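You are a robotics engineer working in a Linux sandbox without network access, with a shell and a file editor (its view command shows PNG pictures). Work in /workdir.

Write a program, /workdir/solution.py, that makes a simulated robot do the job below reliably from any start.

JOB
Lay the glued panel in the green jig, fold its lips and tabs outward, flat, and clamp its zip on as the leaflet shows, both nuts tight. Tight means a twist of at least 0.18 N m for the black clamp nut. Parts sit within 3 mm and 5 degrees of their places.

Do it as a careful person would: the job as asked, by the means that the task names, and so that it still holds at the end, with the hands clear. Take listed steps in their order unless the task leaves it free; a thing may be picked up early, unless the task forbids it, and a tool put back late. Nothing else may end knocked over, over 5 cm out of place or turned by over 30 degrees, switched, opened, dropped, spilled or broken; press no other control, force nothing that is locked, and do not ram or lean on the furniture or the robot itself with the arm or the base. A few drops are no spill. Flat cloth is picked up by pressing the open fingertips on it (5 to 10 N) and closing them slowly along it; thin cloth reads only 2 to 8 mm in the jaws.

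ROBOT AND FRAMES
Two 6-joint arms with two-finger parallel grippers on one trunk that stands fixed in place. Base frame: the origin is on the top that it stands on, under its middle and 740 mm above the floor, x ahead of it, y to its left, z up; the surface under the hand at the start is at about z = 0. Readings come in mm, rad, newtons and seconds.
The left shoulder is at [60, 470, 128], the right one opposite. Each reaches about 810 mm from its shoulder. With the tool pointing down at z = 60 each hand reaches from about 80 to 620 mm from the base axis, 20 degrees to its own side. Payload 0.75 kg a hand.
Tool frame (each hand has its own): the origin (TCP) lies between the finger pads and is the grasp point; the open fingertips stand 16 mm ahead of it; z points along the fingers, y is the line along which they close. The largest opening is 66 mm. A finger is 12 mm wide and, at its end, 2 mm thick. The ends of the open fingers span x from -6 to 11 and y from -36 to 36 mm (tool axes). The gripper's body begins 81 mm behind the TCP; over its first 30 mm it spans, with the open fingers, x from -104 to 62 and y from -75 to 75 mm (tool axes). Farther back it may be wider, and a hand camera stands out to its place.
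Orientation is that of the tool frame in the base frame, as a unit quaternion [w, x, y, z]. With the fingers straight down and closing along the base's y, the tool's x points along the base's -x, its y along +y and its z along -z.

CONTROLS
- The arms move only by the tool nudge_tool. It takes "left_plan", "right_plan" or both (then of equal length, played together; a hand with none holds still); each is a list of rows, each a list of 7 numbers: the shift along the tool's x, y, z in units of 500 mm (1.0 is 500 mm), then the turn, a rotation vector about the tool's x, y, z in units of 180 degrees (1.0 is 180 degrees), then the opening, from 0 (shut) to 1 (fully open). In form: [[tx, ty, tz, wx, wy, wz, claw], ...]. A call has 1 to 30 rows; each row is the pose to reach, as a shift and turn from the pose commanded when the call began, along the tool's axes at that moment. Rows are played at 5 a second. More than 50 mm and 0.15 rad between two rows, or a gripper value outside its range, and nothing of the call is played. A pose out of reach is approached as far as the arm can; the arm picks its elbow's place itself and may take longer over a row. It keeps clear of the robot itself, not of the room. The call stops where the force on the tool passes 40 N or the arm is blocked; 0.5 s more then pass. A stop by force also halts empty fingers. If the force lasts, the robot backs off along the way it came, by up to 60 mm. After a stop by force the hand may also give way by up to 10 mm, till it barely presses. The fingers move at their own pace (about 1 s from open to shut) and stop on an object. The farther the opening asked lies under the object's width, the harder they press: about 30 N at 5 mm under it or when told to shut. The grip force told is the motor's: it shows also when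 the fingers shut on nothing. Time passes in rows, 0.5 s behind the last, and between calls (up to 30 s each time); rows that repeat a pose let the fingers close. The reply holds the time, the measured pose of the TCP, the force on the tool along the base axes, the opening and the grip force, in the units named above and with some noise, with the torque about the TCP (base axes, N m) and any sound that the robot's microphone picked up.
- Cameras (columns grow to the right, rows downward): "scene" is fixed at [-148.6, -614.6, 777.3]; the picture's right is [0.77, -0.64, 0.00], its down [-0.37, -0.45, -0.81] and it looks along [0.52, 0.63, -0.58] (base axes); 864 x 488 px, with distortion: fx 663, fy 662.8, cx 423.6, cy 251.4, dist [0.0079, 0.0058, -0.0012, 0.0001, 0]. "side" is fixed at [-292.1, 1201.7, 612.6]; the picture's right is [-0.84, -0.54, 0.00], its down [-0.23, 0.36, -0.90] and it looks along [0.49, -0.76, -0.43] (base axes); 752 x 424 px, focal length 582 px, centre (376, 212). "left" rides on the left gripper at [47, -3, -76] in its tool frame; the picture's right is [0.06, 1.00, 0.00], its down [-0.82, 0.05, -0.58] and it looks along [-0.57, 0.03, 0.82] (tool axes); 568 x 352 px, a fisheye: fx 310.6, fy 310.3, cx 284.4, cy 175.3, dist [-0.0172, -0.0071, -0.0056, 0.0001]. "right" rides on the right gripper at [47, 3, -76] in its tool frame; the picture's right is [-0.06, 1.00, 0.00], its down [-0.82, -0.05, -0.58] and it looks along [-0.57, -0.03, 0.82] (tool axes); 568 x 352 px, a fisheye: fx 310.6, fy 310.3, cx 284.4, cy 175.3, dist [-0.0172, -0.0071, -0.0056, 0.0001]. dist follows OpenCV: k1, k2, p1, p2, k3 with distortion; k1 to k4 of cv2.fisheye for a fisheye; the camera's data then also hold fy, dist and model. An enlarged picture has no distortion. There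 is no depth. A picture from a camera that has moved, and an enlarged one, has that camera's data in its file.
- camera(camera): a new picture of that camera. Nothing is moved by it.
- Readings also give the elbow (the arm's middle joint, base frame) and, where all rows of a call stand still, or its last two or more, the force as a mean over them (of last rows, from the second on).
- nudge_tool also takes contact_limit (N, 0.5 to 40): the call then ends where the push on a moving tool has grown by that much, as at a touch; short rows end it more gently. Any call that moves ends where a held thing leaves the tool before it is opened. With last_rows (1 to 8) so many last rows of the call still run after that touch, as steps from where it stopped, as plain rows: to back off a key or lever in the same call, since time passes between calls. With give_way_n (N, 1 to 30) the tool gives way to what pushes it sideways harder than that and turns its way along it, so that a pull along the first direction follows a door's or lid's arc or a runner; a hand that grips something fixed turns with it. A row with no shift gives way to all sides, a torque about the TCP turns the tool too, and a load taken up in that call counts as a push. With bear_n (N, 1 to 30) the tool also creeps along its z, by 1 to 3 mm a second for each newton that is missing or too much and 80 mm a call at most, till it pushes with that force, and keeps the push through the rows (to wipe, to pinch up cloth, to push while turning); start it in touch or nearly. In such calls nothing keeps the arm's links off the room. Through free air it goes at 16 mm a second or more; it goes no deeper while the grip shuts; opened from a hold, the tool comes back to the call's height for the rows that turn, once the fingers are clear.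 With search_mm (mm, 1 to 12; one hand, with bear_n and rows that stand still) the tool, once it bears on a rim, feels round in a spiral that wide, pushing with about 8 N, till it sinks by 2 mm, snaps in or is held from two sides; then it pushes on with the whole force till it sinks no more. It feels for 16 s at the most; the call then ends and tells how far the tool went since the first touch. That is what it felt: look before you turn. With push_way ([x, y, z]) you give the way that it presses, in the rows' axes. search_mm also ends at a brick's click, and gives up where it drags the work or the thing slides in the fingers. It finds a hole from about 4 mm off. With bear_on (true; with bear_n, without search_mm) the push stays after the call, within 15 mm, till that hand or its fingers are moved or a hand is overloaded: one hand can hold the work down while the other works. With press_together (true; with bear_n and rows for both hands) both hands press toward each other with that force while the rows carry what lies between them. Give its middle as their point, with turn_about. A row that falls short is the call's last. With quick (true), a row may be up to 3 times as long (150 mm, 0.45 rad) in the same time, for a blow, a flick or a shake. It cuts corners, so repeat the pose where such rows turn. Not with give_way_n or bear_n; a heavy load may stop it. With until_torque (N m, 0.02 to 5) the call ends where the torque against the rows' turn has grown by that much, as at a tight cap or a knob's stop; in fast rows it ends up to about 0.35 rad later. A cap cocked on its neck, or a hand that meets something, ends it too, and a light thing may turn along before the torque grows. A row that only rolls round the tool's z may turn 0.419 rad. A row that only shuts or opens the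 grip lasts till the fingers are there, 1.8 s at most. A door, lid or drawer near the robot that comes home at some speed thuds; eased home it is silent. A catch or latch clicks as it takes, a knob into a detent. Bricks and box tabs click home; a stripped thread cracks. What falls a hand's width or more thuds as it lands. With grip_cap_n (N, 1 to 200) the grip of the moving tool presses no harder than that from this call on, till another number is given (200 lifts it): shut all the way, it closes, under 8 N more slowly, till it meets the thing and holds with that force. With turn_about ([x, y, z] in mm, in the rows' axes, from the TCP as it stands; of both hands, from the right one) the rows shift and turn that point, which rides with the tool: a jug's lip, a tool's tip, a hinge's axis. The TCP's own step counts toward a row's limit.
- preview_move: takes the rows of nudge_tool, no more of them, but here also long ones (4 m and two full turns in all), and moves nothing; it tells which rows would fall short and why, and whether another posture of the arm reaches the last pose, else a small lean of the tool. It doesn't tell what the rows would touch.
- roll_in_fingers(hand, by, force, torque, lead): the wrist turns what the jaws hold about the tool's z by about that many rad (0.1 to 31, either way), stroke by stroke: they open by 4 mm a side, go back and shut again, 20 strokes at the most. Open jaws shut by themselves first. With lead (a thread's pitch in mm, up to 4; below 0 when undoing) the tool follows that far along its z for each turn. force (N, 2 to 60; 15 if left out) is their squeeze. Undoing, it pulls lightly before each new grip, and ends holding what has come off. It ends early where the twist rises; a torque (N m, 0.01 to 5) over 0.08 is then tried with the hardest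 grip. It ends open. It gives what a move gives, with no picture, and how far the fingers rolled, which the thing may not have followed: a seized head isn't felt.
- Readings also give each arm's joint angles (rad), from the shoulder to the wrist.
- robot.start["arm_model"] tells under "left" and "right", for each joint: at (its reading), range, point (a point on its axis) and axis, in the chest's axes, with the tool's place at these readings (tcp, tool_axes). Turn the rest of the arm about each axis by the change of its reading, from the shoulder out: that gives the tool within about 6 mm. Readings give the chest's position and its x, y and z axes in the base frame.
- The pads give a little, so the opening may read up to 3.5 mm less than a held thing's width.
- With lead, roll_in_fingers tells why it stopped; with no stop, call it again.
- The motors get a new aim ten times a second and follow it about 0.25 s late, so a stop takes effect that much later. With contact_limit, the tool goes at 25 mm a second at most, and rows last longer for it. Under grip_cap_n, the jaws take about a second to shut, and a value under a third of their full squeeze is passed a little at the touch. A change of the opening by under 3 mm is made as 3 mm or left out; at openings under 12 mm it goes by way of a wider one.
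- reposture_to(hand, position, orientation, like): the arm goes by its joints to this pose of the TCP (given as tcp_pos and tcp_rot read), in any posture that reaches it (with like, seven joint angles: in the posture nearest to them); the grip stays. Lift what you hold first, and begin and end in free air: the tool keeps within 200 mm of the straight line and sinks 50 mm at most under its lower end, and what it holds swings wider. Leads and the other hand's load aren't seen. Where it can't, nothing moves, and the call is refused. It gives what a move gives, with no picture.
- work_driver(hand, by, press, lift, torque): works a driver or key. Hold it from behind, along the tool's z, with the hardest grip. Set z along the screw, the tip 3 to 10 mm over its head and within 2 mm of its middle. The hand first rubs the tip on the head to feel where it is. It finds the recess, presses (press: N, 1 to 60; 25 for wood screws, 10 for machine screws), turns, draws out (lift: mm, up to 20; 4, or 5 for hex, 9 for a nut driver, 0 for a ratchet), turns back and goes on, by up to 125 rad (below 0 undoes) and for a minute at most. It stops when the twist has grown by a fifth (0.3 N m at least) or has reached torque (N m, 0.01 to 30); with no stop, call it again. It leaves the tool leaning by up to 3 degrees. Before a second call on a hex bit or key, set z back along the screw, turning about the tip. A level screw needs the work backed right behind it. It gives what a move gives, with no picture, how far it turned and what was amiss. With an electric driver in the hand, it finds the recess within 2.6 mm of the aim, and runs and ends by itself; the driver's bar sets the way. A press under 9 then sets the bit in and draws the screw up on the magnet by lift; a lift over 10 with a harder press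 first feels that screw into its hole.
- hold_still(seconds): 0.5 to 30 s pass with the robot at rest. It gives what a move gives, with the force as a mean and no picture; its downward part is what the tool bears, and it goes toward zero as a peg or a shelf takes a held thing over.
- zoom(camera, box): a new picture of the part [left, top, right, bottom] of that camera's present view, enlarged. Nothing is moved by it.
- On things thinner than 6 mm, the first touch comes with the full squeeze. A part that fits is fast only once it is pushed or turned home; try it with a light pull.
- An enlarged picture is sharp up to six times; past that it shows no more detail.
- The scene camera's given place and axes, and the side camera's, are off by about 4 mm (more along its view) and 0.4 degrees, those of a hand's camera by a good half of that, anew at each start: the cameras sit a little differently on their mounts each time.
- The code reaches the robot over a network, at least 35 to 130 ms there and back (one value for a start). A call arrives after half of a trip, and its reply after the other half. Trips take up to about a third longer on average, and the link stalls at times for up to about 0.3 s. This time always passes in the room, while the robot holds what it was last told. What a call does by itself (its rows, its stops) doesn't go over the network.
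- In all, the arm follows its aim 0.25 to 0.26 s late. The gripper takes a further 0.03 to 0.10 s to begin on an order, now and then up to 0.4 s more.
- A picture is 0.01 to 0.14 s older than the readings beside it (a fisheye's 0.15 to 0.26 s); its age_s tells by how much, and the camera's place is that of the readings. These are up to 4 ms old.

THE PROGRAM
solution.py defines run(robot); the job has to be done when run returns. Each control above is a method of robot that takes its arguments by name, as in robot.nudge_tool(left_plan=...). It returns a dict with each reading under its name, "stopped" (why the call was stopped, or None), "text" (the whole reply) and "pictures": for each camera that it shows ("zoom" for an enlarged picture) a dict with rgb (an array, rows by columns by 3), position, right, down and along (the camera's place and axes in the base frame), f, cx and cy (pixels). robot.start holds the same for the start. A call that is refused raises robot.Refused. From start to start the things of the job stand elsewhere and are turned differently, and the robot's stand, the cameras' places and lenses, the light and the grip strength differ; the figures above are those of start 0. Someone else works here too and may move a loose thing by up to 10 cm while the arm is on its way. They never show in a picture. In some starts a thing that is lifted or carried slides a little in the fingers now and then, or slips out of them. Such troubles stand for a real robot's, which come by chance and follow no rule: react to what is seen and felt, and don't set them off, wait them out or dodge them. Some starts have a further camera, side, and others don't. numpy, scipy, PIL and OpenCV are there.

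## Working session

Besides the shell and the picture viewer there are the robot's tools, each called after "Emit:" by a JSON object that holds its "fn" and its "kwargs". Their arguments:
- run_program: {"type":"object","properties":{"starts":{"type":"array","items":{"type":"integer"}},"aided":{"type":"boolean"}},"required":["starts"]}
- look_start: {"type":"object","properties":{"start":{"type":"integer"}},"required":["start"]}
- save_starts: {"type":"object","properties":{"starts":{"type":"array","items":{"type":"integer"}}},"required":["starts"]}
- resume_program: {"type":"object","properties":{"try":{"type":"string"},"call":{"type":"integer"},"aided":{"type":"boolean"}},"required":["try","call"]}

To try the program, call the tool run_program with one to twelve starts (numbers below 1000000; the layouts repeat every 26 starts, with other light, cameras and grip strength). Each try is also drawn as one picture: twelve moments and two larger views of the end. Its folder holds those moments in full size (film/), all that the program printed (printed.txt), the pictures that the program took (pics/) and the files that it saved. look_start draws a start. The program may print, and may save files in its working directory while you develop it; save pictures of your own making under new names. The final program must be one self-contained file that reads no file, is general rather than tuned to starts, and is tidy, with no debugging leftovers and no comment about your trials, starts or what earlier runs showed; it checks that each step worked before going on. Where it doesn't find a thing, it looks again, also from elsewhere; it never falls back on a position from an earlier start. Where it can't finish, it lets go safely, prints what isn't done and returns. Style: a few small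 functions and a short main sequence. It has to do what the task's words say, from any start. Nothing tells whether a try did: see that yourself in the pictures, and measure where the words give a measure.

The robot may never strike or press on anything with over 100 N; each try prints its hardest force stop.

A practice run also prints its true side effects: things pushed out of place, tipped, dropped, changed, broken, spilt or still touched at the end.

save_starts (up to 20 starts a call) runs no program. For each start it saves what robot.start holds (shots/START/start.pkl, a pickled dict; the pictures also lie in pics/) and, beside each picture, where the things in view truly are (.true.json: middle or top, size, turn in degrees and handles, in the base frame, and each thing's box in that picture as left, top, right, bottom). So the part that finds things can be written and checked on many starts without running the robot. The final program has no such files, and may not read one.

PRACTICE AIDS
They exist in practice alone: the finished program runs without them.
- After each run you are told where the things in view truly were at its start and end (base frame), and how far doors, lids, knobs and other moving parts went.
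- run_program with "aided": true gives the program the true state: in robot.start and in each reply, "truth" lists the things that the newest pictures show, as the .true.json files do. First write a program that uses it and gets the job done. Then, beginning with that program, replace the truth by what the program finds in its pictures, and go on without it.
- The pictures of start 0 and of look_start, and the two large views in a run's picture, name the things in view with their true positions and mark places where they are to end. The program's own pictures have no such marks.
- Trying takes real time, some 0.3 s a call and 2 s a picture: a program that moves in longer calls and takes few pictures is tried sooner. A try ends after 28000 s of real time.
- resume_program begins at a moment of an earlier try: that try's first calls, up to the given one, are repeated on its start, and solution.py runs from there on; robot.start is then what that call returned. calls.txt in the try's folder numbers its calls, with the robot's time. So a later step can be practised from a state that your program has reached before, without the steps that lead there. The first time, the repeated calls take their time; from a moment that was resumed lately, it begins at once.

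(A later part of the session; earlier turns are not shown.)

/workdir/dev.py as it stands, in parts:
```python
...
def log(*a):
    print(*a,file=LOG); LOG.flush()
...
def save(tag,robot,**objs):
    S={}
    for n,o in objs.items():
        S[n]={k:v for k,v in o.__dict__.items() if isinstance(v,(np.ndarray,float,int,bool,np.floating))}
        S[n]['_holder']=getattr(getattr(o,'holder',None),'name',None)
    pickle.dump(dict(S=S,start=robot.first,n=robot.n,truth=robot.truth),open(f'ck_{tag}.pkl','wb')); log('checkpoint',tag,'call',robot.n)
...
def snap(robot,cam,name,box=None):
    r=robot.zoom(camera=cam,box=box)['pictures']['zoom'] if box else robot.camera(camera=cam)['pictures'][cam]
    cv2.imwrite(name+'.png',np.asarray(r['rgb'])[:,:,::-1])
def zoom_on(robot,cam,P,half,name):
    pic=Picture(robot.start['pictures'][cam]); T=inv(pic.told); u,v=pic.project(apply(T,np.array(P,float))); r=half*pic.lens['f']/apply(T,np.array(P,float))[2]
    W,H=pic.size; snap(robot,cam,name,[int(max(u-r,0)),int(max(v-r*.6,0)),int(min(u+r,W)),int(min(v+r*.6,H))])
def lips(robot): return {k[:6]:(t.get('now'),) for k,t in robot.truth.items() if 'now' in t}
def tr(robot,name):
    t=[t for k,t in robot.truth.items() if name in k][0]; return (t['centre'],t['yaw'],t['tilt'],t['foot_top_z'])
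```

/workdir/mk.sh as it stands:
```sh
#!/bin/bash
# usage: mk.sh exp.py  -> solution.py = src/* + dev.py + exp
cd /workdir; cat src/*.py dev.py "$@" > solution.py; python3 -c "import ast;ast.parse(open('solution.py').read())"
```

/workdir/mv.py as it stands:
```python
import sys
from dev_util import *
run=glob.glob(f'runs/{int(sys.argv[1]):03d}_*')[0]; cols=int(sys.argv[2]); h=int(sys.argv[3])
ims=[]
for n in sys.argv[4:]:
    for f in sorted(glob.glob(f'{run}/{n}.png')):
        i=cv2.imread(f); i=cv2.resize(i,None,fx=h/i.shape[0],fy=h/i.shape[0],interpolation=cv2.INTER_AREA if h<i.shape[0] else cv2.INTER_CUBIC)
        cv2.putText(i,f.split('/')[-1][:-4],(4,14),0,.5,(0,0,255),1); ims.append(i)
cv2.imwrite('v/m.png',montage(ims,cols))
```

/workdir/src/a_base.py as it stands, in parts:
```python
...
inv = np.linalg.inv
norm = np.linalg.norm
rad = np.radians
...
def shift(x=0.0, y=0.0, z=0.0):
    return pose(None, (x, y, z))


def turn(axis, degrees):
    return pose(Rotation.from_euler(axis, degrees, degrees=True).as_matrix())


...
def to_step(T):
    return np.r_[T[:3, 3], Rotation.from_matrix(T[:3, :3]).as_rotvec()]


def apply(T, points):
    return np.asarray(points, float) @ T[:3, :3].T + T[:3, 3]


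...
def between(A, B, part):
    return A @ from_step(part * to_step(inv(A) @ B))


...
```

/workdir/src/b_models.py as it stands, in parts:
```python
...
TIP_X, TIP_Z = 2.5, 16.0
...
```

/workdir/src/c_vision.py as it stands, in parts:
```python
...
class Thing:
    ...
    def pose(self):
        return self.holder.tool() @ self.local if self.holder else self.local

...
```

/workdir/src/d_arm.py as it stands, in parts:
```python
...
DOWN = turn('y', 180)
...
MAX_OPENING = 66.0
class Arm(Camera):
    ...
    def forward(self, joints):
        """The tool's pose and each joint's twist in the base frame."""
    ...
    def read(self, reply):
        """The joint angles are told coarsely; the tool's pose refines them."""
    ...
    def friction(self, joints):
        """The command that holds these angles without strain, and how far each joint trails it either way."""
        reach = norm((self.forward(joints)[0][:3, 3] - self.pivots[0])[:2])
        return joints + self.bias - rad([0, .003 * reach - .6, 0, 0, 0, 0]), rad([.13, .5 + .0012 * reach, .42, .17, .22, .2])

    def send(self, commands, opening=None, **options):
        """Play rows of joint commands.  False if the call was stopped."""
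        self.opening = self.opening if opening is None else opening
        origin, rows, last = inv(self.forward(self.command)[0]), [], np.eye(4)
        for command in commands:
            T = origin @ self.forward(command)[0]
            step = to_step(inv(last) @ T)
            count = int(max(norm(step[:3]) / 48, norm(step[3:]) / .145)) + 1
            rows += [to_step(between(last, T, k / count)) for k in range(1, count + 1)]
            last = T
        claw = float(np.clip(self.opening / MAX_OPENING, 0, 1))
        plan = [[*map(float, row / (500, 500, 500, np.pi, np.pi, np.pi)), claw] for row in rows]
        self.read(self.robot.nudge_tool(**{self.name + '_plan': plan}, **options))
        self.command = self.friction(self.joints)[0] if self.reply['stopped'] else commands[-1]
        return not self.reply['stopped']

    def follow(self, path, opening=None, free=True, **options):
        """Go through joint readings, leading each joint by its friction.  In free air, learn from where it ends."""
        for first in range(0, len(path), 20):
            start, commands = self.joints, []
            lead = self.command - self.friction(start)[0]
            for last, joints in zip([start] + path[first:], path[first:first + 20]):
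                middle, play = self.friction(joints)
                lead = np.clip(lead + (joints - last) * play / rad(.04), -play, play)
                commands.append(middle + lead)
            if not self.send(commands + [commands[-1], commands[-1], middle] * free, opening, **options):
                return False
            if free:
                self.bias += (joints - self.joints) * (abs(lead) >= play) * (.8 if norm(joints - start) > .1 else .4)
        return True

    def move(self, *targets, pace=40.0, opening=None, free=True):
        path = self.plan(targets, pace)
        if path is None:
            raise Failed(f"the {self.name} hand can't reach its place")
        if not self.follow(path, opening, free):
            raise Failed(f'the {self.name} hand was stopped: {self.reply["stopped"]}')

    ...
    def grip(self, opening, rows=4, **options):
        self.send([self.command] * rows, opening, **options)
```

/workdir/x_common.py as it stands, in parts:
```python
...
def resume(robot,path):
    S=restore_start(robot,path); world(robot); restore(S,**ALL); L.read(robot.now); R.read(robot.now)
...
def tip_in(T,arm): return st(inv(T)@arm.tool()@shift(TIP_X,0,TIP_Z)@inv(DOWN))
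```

```bash
cd /workdir && cat runs/022*/log.txt; python3 mv.py 22 3 352 'z?' 'side*'
```

```text
a 39.8 40.6 0.0 {'upper ': (68.0,), 'second': (68.0,), 'lower ': (68.0,), 'first ': (68.0,)} ([232.0, 416.0, 15.0], -99.0, 0, [14.0, 15.0]) [52.97  0.21 10.19]
down 42.0 40.6 0.1 {'upper ': (68.0,), 'second': (68.0,), 'lower ': (68.0,), 'first ': (68.0,)} ([232.0, 416.0, 15.0], -99.0, 0, [14.0, 15.0]) [50.88  0.67 -2.46]
checkpoint b call 27
grip 45.4 33.6 3.7 {'upper ': (67.9,), 'second': (68.0,), 'lower ': (68.0,), 'first ': (68.0,)} ([231.0, 416.0, 15.0], -99.0, 0, [14.0, 16.0]) [51.9   0.4  -2.23]
7 47.6 33.6 3.4 {'upper ': (67.9,), 'second': (68.0,), 'lower ': (68.0,), 'first ': (68.0,)} ([231.0, 415.0, 24.0], -99.0, 0, [23.0, 25.0]) [51.95 -0.5   6.85]
```

View /workdir/v/m.png

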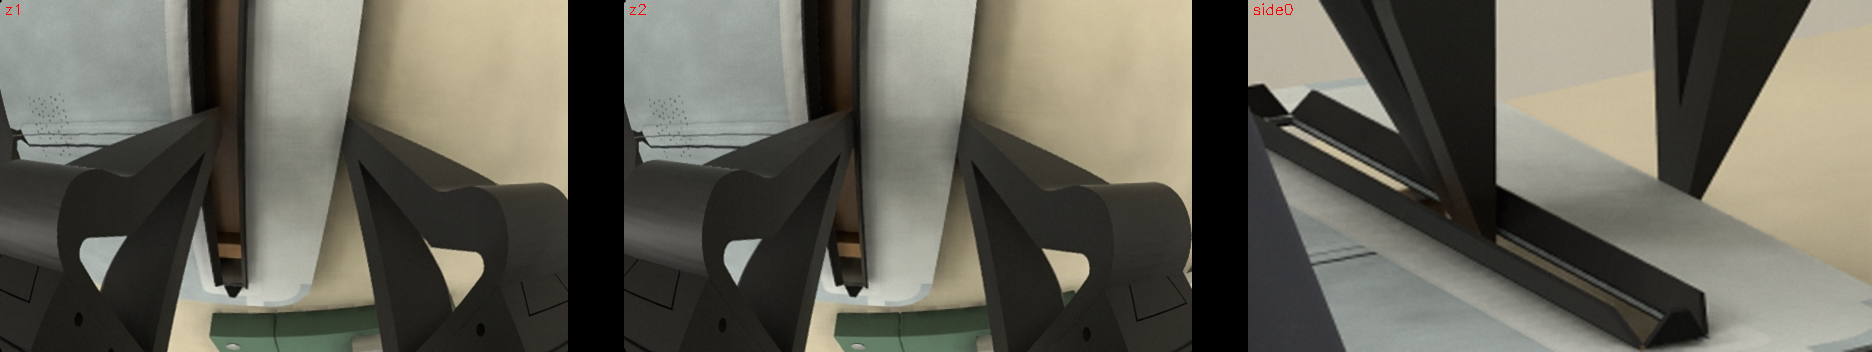

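```bash
cd /workdir && cat > e3.py <<'EOF'
def main(robot):
    resume(robot,'022*/ck_b.pkl')
    def at(z): return panel.pose@shift(52.,0,z)@turn('z',-90)@DOWN@shift(-TIP_X,0,-TIP_Z)
    def rep(tag): log(tag,L.reply['t'],L.width,L.reply['left_grip_force'],lips(robot),tr(robot,'purse'),tip_in(panel.pose,L)[:3])
    L.grip(0,10,grip_cap_n=12); rep('grip')
    for z in (7,15,20,25,30,35,40,50,60):
        L.move(at(z),pace=3); rep(z)
    L.read(robot.hold_still(seconds=10)); rep('hold');  zoom_on(robot,'side',apply(panel.pose,(45,0,62)),40,f'side1')
    L.move(jig.pose@shift(-30.5,0,70)@inv(panel.pose)@at(0),pace=20); snap(robot,'left','z3'); rep('jig')
    save('c',robot,**ALL)
EOF
./mk.sh x_common.py e3.py
```

```text
(no output)
```

Emit:
{"fn": "resume_program", "kwargs": {"try": "022_start4", "call": 10, "aided": true}}

```text
start 4: the program crashed; ended at 23 s after 2 calls; force stops 0; side effects: none; picture: runs/023_start4/film.png
truly, at the start (base frame, mm): glued purse panel middle [232.0, 416.0, 15.0], turned -99.0 degrees; black zip middle [355.0, -118.0, 17.0], turned -20.0 degrees; white stiffener frame middle [332.0, -179.0, 15.0], turned -20.0 degrees; red press pad middle [438.0, 115.0, 17.0], turned -90.0 degrees; press bar middle [502.0, 115.0, 18.0], turned -90.0 degrees; black clamp nut middle [439.0, 270.0, 8.0], turned 130.0 degrees; black clamp nut middle [502.0, 337.0, 8.0], turned -74.0 degrees; letter e type middle [388.0, -467.0, 20.0], turned -90.0 degrees; letter r type middle [388.0, -511.0, 20.0], turned 90.0 degrees; letter t type middle [442.0, -489.0, 20.0], turned -90.0 degrees; letter m type middle [442.0, -533.0, 20.0], turned -90.0 degrees; slotted plate middle [370.0, -365.0, 17.0], turned 0.0 degrees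; type board middle [415.0, -555.0, 5.0], turned -90.0 degrees; plate rest middle [370.0, -365.0, 7.0], turned -90.0 degrees; leaflet middle [609.0, -555.0, 133.0], turned -90.0 degrees; upper window lip middle [269.0, 410.0, 19.0], turned to 68.0 degrees (shut 0.0, open 110.0)
truly, at the end (base frame, mm): glued purse panel middle [232.0, 416.0, 15.0], turned -99.0 degrees; black zip middle [355.0, -118.0, 17.0], turned -20.0 degrees; white stiffener frame middle [332.0, -179.0, 15.0], turned -20.0 degrees; red press pad middle [438.0, 115.0, 17.0], turned -90.0 degrees; press bar middle [502.0, 115.0, 18.0], turned -90.0 degrees; black clamp nut middle [439.0, 270.0, 8.0], turned 130.0 degrees; black clamp nut middle [502.0, 337.0, 8.0], turned -74.0 degrees; letter e type middle [388.0, -467.0, 20.0], turned -90.0 degrees; letter r type middle [388.0, -511.0, 20.0], turned 90.0 degrees; letter t type middle [442.0, -489.0, 20.0], turned -90.0 degrees; lower window lip middle [256.0, 412.0, 19.0], turned to 68.0 degrees (shut 0.0, open 110.0); upper window lip middle [269.0, 410.0, 19.0], turned to 68.0 degrees (shut 0.0, open 110.0); panel rest middle [232.0, 416.0, 7.0], turned -99.0 degrees; letter m type middle [442.0, -533.0, 20.0], turned -90.0 degrees; first end tab middle [276.0, 496.0, 18.0], turned to 68.0 degrees (shut 0.0, open 110.0); type board middle [415.0, -555.0, 5.0], turned -90.0 degrees
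truly, parts that move: upper window lip turns from 0 (shut) to 110 (open) degrees: 68 at the start, 68 to 68 on the way, 68 at the end; lower window lip turns from 0 (shut) to 110 (open) degrees: 68 at the start, 68 to 68 on the way, 68 at the end; first end tab turns from 0 (shut) to 110 (open) degrees: 68 at the start, 68 to 68 on the way, 68 at the end
Traceback (most recent call last):
  File "solution.py", line 656, in run
    try: main(robot)
         ~~~~^^^^^^^
  File "solution.py", line 707, in main
    L.move(at(z),pace=3); rep(z)
    ~~~~~~^^^^^^^^^^^^^^
  File "solution.py", line 602, in move
    if not self.follow(path, opening, free):
           ~~~~~~~~~~~^^^^^^^^^^^^^^^^^^^^^
  File "solution.py", line 592, in follow
    if not self.send(commands + [commands[-1], commands[-1], middle] * free, opening, **options):
           ~~~~~~~~~^^^^^^^^^^^^^^^^^^^^^^^^^^^^^^^^^^^^^^^^^^^^^^^^^^^^^^^^^^^^^^^^^^^^^^^^^^^^
  File "solution.py", line 579, in send
    self.read(self.robot.nudge_tool(**{self.name + '_plan': plan}, **options))
              ~~~~~~~~~~~~~~~~~~~~~^^^^^^^^^^^^^^^^^^^^^^^^^^^^^^^^^^^^^^^^^^
  File "solution.py", line 649, in g
    r=f(**kw); s.n+=1; s.calls.append((k,kw,r)); s.last=r
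Refused: the rows must be a list of 1 to 30 entries
```

```bash
cd /workdir && cat runs/022*/calls.txt | sed -n '15,34p' | tr '\n' ';'; echo; cat runs/023*/log.txt
```

```text
15 24.4 s camera;16 27.8 s nudge_tool;17 27.9 s camera;18 29.4 s nudge_tool;19 31.2 s nudge_tool;20 32.7 s nudge_tool;21 34.1 s nudge_tool;22 35.5 s nudge_tool;23 36.9 s nudge_tool;24 38.4 s nudge_tool;25 39.8 s nudge_tool;26 42.0 s nudge_tool;27 42.2 s camera;28 45.4 s nudge_tool;29 45.5 s camera;30 47.6 s nudge_tool;31 47.7 s zoom;32 50.9 s nudge_tool;
grip 23.0 0.0 17.7 {'upper ': (68.0,), 'second': (68.0,), 'lower ': (68.0,), 'first ': (68.0,)} ([232.0, 416.0, 15.0], -99.0, 0, [14.0, 15.0]) [-50.79   0.83 168.56]
```

```bash
cd /workdir && python3 - <<'EOF'
s=open('src/d_arm.py').read()
a=s.index("        origin, rows, last = inv(self.forward(self.command)")
b=s.index("    def follow(self")
s=s[:a]+'''        claw = float(np.clip(self.opening / MAX_OPENING, 0, 1))
        aims = [self.forward(self.command)[0]]
        for command in commands:
            last, T = aims[-1], self.forward(command)[0]
            step = to_step(inv(last) @ T)
            count = int(max(norm(step[:3]) / 48, norm(step[3:]) / .145)) + 1
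            aims += [between(last, T, k / count) for k in range(1, count + 1)]
        for k in range(0, len(aims) - 1, 30):
            rows = [to_step(inv(aims[k]) @ T) / (500, 500, 500, np.pi, np.pi, np.pi) for T in aims[k + 1:k + 31]]
            self.read(self.robot.nudge_tool(**{self.name + '_plan': [[*row.tolist(), claw] for row in rows]}, **options))
            if self.reply['stopped']:
                self.command = self.joints
                return False
        self.command = commands[-1]
        return True

'''+s[b:]
a=s.index("        for first in range(0, len(path), 20):")
b=s.index("    def move(self")
s=s[:a]+'''        start, commands = self.joints, []
        lead = self.command - self.friction(start)[0]
        for last, joints in zip([start] + path, path):
            middle, play = self.friction(joints)
            lead = np.clip(lead + (joints - last) * play / rad(.04), -play, play)
            commands.append(middle + lead)
        done = self.send(commands + [commands[-1], commands[-1], middle] * free, opening, **options)
        if done and free:
            self.bias += (joints - self.joints) * (abs(lead) >= play) * (.8 if norm(joints - start) > .1 else .4)
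        return done

'''+s[b:]
open('src/d_arm.py','w').write(s)
EOF
./mk.sh x_common.py e3.py
```

```text
(no output)
```

Emit:
{"fn": "resume_program", "kwargs": {"try": "022_start4", "call": 27, "aided": true}}

```text
start 4: the program crashed; ended at 56 s after 6 calls; force stops 0; side effects: none; picture: runs/024_start4/film.png
truly, at the start (base frame, mm): glued purse panel middle [232.0, 416.0, 15.0], turned -99.0 degrees; black zip middle [355.0, -118.0, 17.0], turned -20.0 degrees; white stiffener frame middle [332.0, -179.0, 15.0], turned -20.0 degrees; red press pad middle [438.0, 115.0, 17.0], turned -90.0 degrees; press bar middle [502.0, 115.0, 18.0], turned -90.0 degrees; black clamp nut middle [439.0, 270.0, 8.0], turned 130.0 degrees; black clamp nut middle [502.0, 337.0, 8.0], turned -74.0 degrees; letter e type middle [388.0, -467.0, 20.0], turned -90.0 degrees; letter r type middle [388.0, -511.0, 20.0], turned 90.0 degrees; letter t type middle [442.0, -489.0, 20.0], turned -90.0 degrees; letter m type middle [442.0, -533.0, 20.0], turned -90.0 degrees; slotted plate middle [370.0, -365.0, 17.0], turned 0.0 degrees; type board middle [415.0, -555.0, 5.0], turned -90.0 degrees; plate rest middle [370.0, -365.0, 7.0], turned -90.0 degrees; leaflet middle [609.0, -555.0, 133.0], turned -90.0 degrees; upper window lip middle [269.0, 410.0, 19.0], turned to 68.0 degrees (shut 0.0, open 110.0)
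truly, at the end (base frame, mm): glued purse panel middle [233.0, 415.0, 15.0], turned -99.0 degrees; black zip middle [355.0, -118.0, 17.0], turned -20.0 degrees; white stiffener frame middle [332.0, -179.0, 15.0], turned -20.0 degrees; red press pad middle [438.0, 115.0, 17.0], turned -90.0 degrees; press bar middle [502.0, 115.0, 18.0], turned -90.0 degrees; black clamp nut middle [439.0, 270.0, 8.0], turned 130.0 degrees; black clamp nut middle [502.0, 337.0, 8.0], turned -74.0 degrees; upper window lip middle [271.0, 410.0, 16.0], turned to -0.0 degrees (shut 0.0, open 110.0); lower window lip middle [256.0, 412.0, 19.0], turned to 68.0 degrees (shut 0.0, open 110.0); panel rest middle [233.0, 416.0, 7.0], turned -99.0 degrees; second end tab middle [250.0, 326.0, 18.0], turned to 68.0 degrees (shut 0.0, open 110.0); first end tab middle [276.0, 496.0, 18.0], turned to 68.0 degrees (shut 0.0, open 110.0); letter e type middle [388.0, -467.0, 20.0], turned -90.0 degrees; letter r type middle [388.0, -511.0, 20.0], turned 90.0 degrees; letter t type middle [442.0, -489.0, 20.0], turned -90.0 degrees; letter m type middle [442.0, -533.0, 20.0], turned -90.0 degrees
truly, parts that move: upper window lip turns from 0 (shut) to 110 (open) degrees: 68 at the start, -0 to 68 on the way, -0 at the end; lower window lip turns from 0 (shut) to 110 (open) degrees: 68 at the start, 68 to 68 on the way, 68 at the end; second end tab turns from 0 (shut) to 110 (open) degrees: 68 at the start, 68 to 68 on the way, 68 at the end; first end tab turns from 0 (shut) to 110 (open) degrees: 68 at the start, 68 to 68 on the way, 68 at the end
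Traceback (most recent call last):
  File "solution.py", line 657, in run
    try: main(robot)
         ~~~~^^^^^^^
  File "solution.py", line 708, in main
    L.move(at(z),pace=3); rep(z)
    ~~~~~~^^^^^^^^^^^^^^
  File "solution.py", line 604, in move
    raise Failed(f'the {self.name} hand was stopped: {self.reply["stopped"]}')
<run_path>.Failed: the left hand was stopped: stopped in row 5 (left hand): the held thing left the tool; the commanded pose is now the measured one
```

```bash
cd /workdir && cat runs/024*/log.txt
```

```text
grip 45.4 33.0 10.8 {'upper ': (67.9,), 'second': (68.0,), 'lower ': (68.0,), 'first ': (68.0,)} ([231.0, 416.0, 15.0], -99.0, 0, [14.0, 16.0]) [51.89  0.55 -2.01]
7 48.2 32.8 11.4 {'upper ': (4.9,), 'second': (68.0,), 'lower ': (68.0,), 'first ': (68.0,)} ([231.0, 415.0, 24.0], -99.0, 0, [24.0, 25.0]) [51.97 -0.55  7.39]
15 50.0 32.8 11.2 {'upper ': (4.9,), 'second': (68.0,), 'lower ': (68.0,), 'first ': (68.0,)} ([231.0, 416.0, 32.0], -99.0, 0, [31.0, 34.0]) [51.79 -0.03 15.74]
20 51.6 32.8 11.2 {'upper ': (4.7,), 'second': (68.0,), 'lower ': (68.0,), 'first ': (68.0,)} ([230.0, 416.0, 35.0], -99.0, 1, [34.0, 36.0]) [51.61  0.21 18.53]
25 53.7 32.8 11.3 {'upper ': (1.7,), 'second': (68.0,), 'lower ': (68.0,), 'first ': (68.0,)} ([231.0, 416.0, 38.0], -98.0, 3, [34.0, 43.0]) [51.73  0.26 24.77]
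```

```bash
cd /workdir && ls && cat mk.sh && wc -l src/*.py *.py
```

```text
cal0.pkl
cal3.pkl
cal4.pkl
cams006.pkl
dev.py
dev_util.py
e1.py
e2.py
e3.py
geo.py
lib0.py
m_cal.py
m_col.py
m_fing.py
m_fr.py
m_fr2.py
m_jig.py
m_kin.py
m_kin2.py
m_set.py
mk.sh
mv.py
off.py
pics
runs
shots
solution.py
src
start0
v
x_common.py
#!/bin/bash
# usage: mk.sh exp.py  -> solution.py = src/* + dev.py + exp
cd /workdir; cat src/*.py dev.py "$@" > solution.py; python3 -c "import ast;ast.parse(open('solution.py').read())"
   99 src/a_base.py
   92 src/b_models.py
  260 src/c_vision.py
  172 src/d_arm.py
   59 dev.py
   24 dev_util.py
   31 e1.py
    8 e2.py
   10 e3.py
   56 geo.py
   46 lib0.py
   52 m_cal.py
   20 m_col.py
   27 m_fing.py
   14 m_fr.py
   22 m_fr2.py
   54 m_jig.py
   54 m_kin.py
   26 m_kin2.py
   15 m_set.py
    9 mv.py
    9 off.py
  711 solution.py
   19 x_common.py
 1889 total
```

```bash
cd /workdir && cat src/a_base.py src/b_models.py
```

```text
"""Zip window job: lay the panel in the jig, fold its flaps, stack zip, frame, pad and bar, tighten the nuts.

Lengths are mm, poses are 4x4 matrices.  Every thing has its own frame: z up from its underside, y along its length.
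Models of the things are fitted to the edges in the pictures.  One Kalman filter holds their poses together with the
arms' joint offsets and the cameras' mounting errors, so each picture also calibrates the arm that took it.
"""
import cv2
import numpy as np
from scipy.spatial import ConvexHull
from scipy.spatial.transform import Rotation

inv = np.linalg.inv
norm = np.linalg.norm
rad = np.radians


class Failed(Exception):
    """A step can't be finished."""


# ---------------------------------------------------------------- geometry

def pose(rotation=None, position=(0, 0, 0)):
    T = np.eye(4)
    T[:3, 3] = position
    if rotation is not None:
        u, _, vt = np.linalg.svd(rotation)
        T[:3, :3] = u @ vt
    return T


def shift(x=0.0, y=0.0, z=0.0):
    return pose(None, (x, y, z))


def turn(axis, degrees):
    return pose(Rotation.from_euler(axis, degrees, degrees=True).as_matrix())


def from_step(step):
    """Pose from a shift and a rotation vector."""
    T = shift(*step[:3])
    T[:3, :3] = cv2.Rodrigues(np.array(step[3:], float))[0]
    return T


def to_step(T):
    return np.r_[T[:3, 3], Rotation.from_matrix(T[:3, :3]).as_rotvec()]


def apply(T, points):
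    return np.asarray(points, float) @ T[:3, :3].T + T[:3, 3]


def adjoint(T):
    R = T[:3, :3]
    return np.block([[R, np.cross(T[:3, 3], R.T).T], [np.zeros((3, 3)), R]])


def yaw_of(T):
    return np.degrees(np.arctan2(T[1, 0], T[0, 0]))


def tilt_of(T):
    return np.degrees(np.arccos(np.clip(abs(T[2, 2]), 0, 1)))


def wrap(degrees, period=360):
    return (degrees + period / 2) % period - period / 2


def level(T, z):
    """The pose laid flat at height z."""
    return shift(T[0, 3], T[1, 3], z) @ turn('z', yaw_of(T))


def between(A, B, part):
    return A @ from_step(part * to_step(inv(A) @ B))


def rectangle(half_x, half_y, x=0.0, y=0.0, radius=0.0):
    """Counter-clockwise outline, with rounded corners if a radius is given."""
    outline = []
    for k, (sx, sy) in enumerate([(1, 1), (-1, 1), (-1, -1), (1, -1)]):
        for a in rad(90 * k + np.linspace(0, 90, 7 if radius else 1)):
            outline.append((x + sx * (half_x - radius) + radius * np.cos(a),
                            y + sy * (half_y - radius) + radius * np.sin(a)))
    return np.array(outline)


def circle(radius, x=0.0, y=0.0, corners=12):
    a = np.arange(corners) * 2 * np.pi / corners
    return np.c_[x + radius * np.cos(a), y + radius * np.sin(a)]


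def lifted(outline, z):
    return np.c_[outline, np.full(len(outline), float(z))]


# ---------------------------------------------------------------- what the things look like

def ramp(value, low, high):
    return np.clip((value - low) / (high - low), 0, 1)


# How well a pixel fits a colour.  The arguments are logarithms relative to the table's colour:
# brightness, red over green, blue over green.
COLOURS = {
    'green': lambda l, r, b: ramp(-r, .10, .22) * ramp(-r - b, .08, .22) * ramp(-l, .05, .25),
    'red': lambda l, r, b: ramp(r, .38, .55) * ramp(r + b, .2, .4),
    'black': lambda l, r, b: ramp(-l, .65, .95) * (1 - ramp(abs(r), .14, .26)),
    'pale': lambda l, r, b: ramp(b - r, .03, .09) * ramp(l, -.6, -.4) * ramp(b, -.02, .03),
    'white': lambda l, r, b: ramp(l + 1.5 * b, .08, .22) * ramp(l, -.15, 0),
    'metal': lambda l, r, b: ramp(b - r, .01, .06) * ramp(l, -.85, -.6) * ramp(r, -.2, -.12),
    'brass': lambda l, r, b: ramp(-b, .35, .6) * ramp(l, -1.1, -.7),
    'bright': lambda l, r, b: ramp(l, -1.0, -.7),
}


class Outline:
    """Edges of an upright prism, with a colour on their left.  Seen sides of a solid one count as that colour."""

    def __init__(self, corners, top, colour, bottom=None, closed=True, beyond=None, spacing=4.0):
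        corners = np.asarray(corners, float)
        self.top, self.bottom, self.colour, self.beyond = top, bottom, colour, beyond
        points, ways = [], []
        for a, b in list(zip(corners, np.roll(corners, -1, 0)))[:None if closed else -1]:
            count = max(1, int(norm(b - a) / spacing))
            points += [a + (b - a) * (k + .5) / count for k in range(count)]
            ways += [(b - a) / norm(b - a)] * count
        self.points, self.ways = np.array(points), lifted(ways, 0)

    def seen_from(self, eye):
        points = lifted(self.points, self.top)
        if self.bottom is not None:
            points[np.cross(eye - points, self.ways)[:, 2] > 0, 2] = self.bottom
        return points


class Model:
    def __init__(self, name, colour, corners, height, outlines, hole=None):
        self.name, self.colour, self.corners, self.height = name, colour, np.array(corners), height
        self.outlines, self.hole = outlines, hole
        self.hull = ConvexHull(np.r_[lifted(corners, 0), lifted(corners, height)]).equations


JIG_TOP, REST_TOP, STUD_Y, STUD_TOP, BLOCK_TOP = 20.0, 14.0, 135.0, 53.4, 31.3
WINDOW_X, WINDOW_HALF_LENGTH, WINDOW_HALF_WIDTH = 30.5, 86.0, 6.5


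def jig_model():
    corners = [(53.3, -155.5), (53.3, 155.5), (-114.3, 155.5), (-114.3, 40.5), (-70.3, 40.5), (-70.3, -40.5),
               (-114.3, -40.5), (-114.3, -155.5)]
    outlines = [Outline(corners, JIG_TOP - .5, 'green', 0, beyond='bright')]
    for s in (1, -1):
        block = s * np.array([(-22, 107), (-22, 149), (22, 149), (22, 107)])
        outlines.append(Outline(block, BLOCK_TOP, 'green', closed=False, beyond='bright'))
        outlines += [Outline(circle(4.85, x, s * 142)[::-1], JIG_TOP + .5, 'green', beyond='bright')
                     for x in (-100.5, 39.5)]
    return Model('jig', 'green', corners, JIG_TOP, outlines)


def strip_model(name, colour, half_x, half_y, height, solid, holes=()):
    corners = rectangle(half_x, half_y)
    bottom = 0 if solid else None
    outlines = [Outline(corners, height, colour, bottom)] + [Outline(h[::-1], height, colour, bottom) for h in holes]
    return Model(name, colour, corners, height, outlines, holes[0] if len(holes) == 1 else None)


def panel_model():
    corners = rectangle(69.5, 105, radius=22)
    return Model('panel', 'pale', corners, 1.2, [Outline(corners, 1.2, 'pale')], rectangle(6.5, 86, WINDOW_X))


def nut_model():
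    return Model('nut', 'black', circle(14), 15, [Outline(circle(13.8, corners=24), 15, 'black', 0)])


JIG, PANEL, NUT = jig_model(), panel_model(), nut_model()
ZIP = strip_model('zip', 'black', 15, 116, 1, True)
FRAME = strip_model('frame', 'white', 17, 98, 2, False, [rectangle(6, 86)])
PAD = strip_model('pad', 'red', 15, 116, 6, True, [rectangle(6, 85.5)])
BAR = strip_model('bar', 'metal', 16, 149, 8, False, [circle(3.5, 0, y) for y in (STUD_Y, -STUD_Y)])

# The finger on the tool's +y side, measured from the inner edge of its tip.
TIP_X, TIP_Z = 2.5, 16.0
FINGER = ConvexHull([(TIP_X + s * x, y, z) for s in (1, -1) for x, y, z in
                     [(5.2, 0, TIP_Z), (5.2, 1.5, TIP_Z), (29, 4, -46), (29, 22, -46), (32, 4, -54), (32, 23, -54),
                      (22, 5, -81), (22, 23, -81)]]).equations
```

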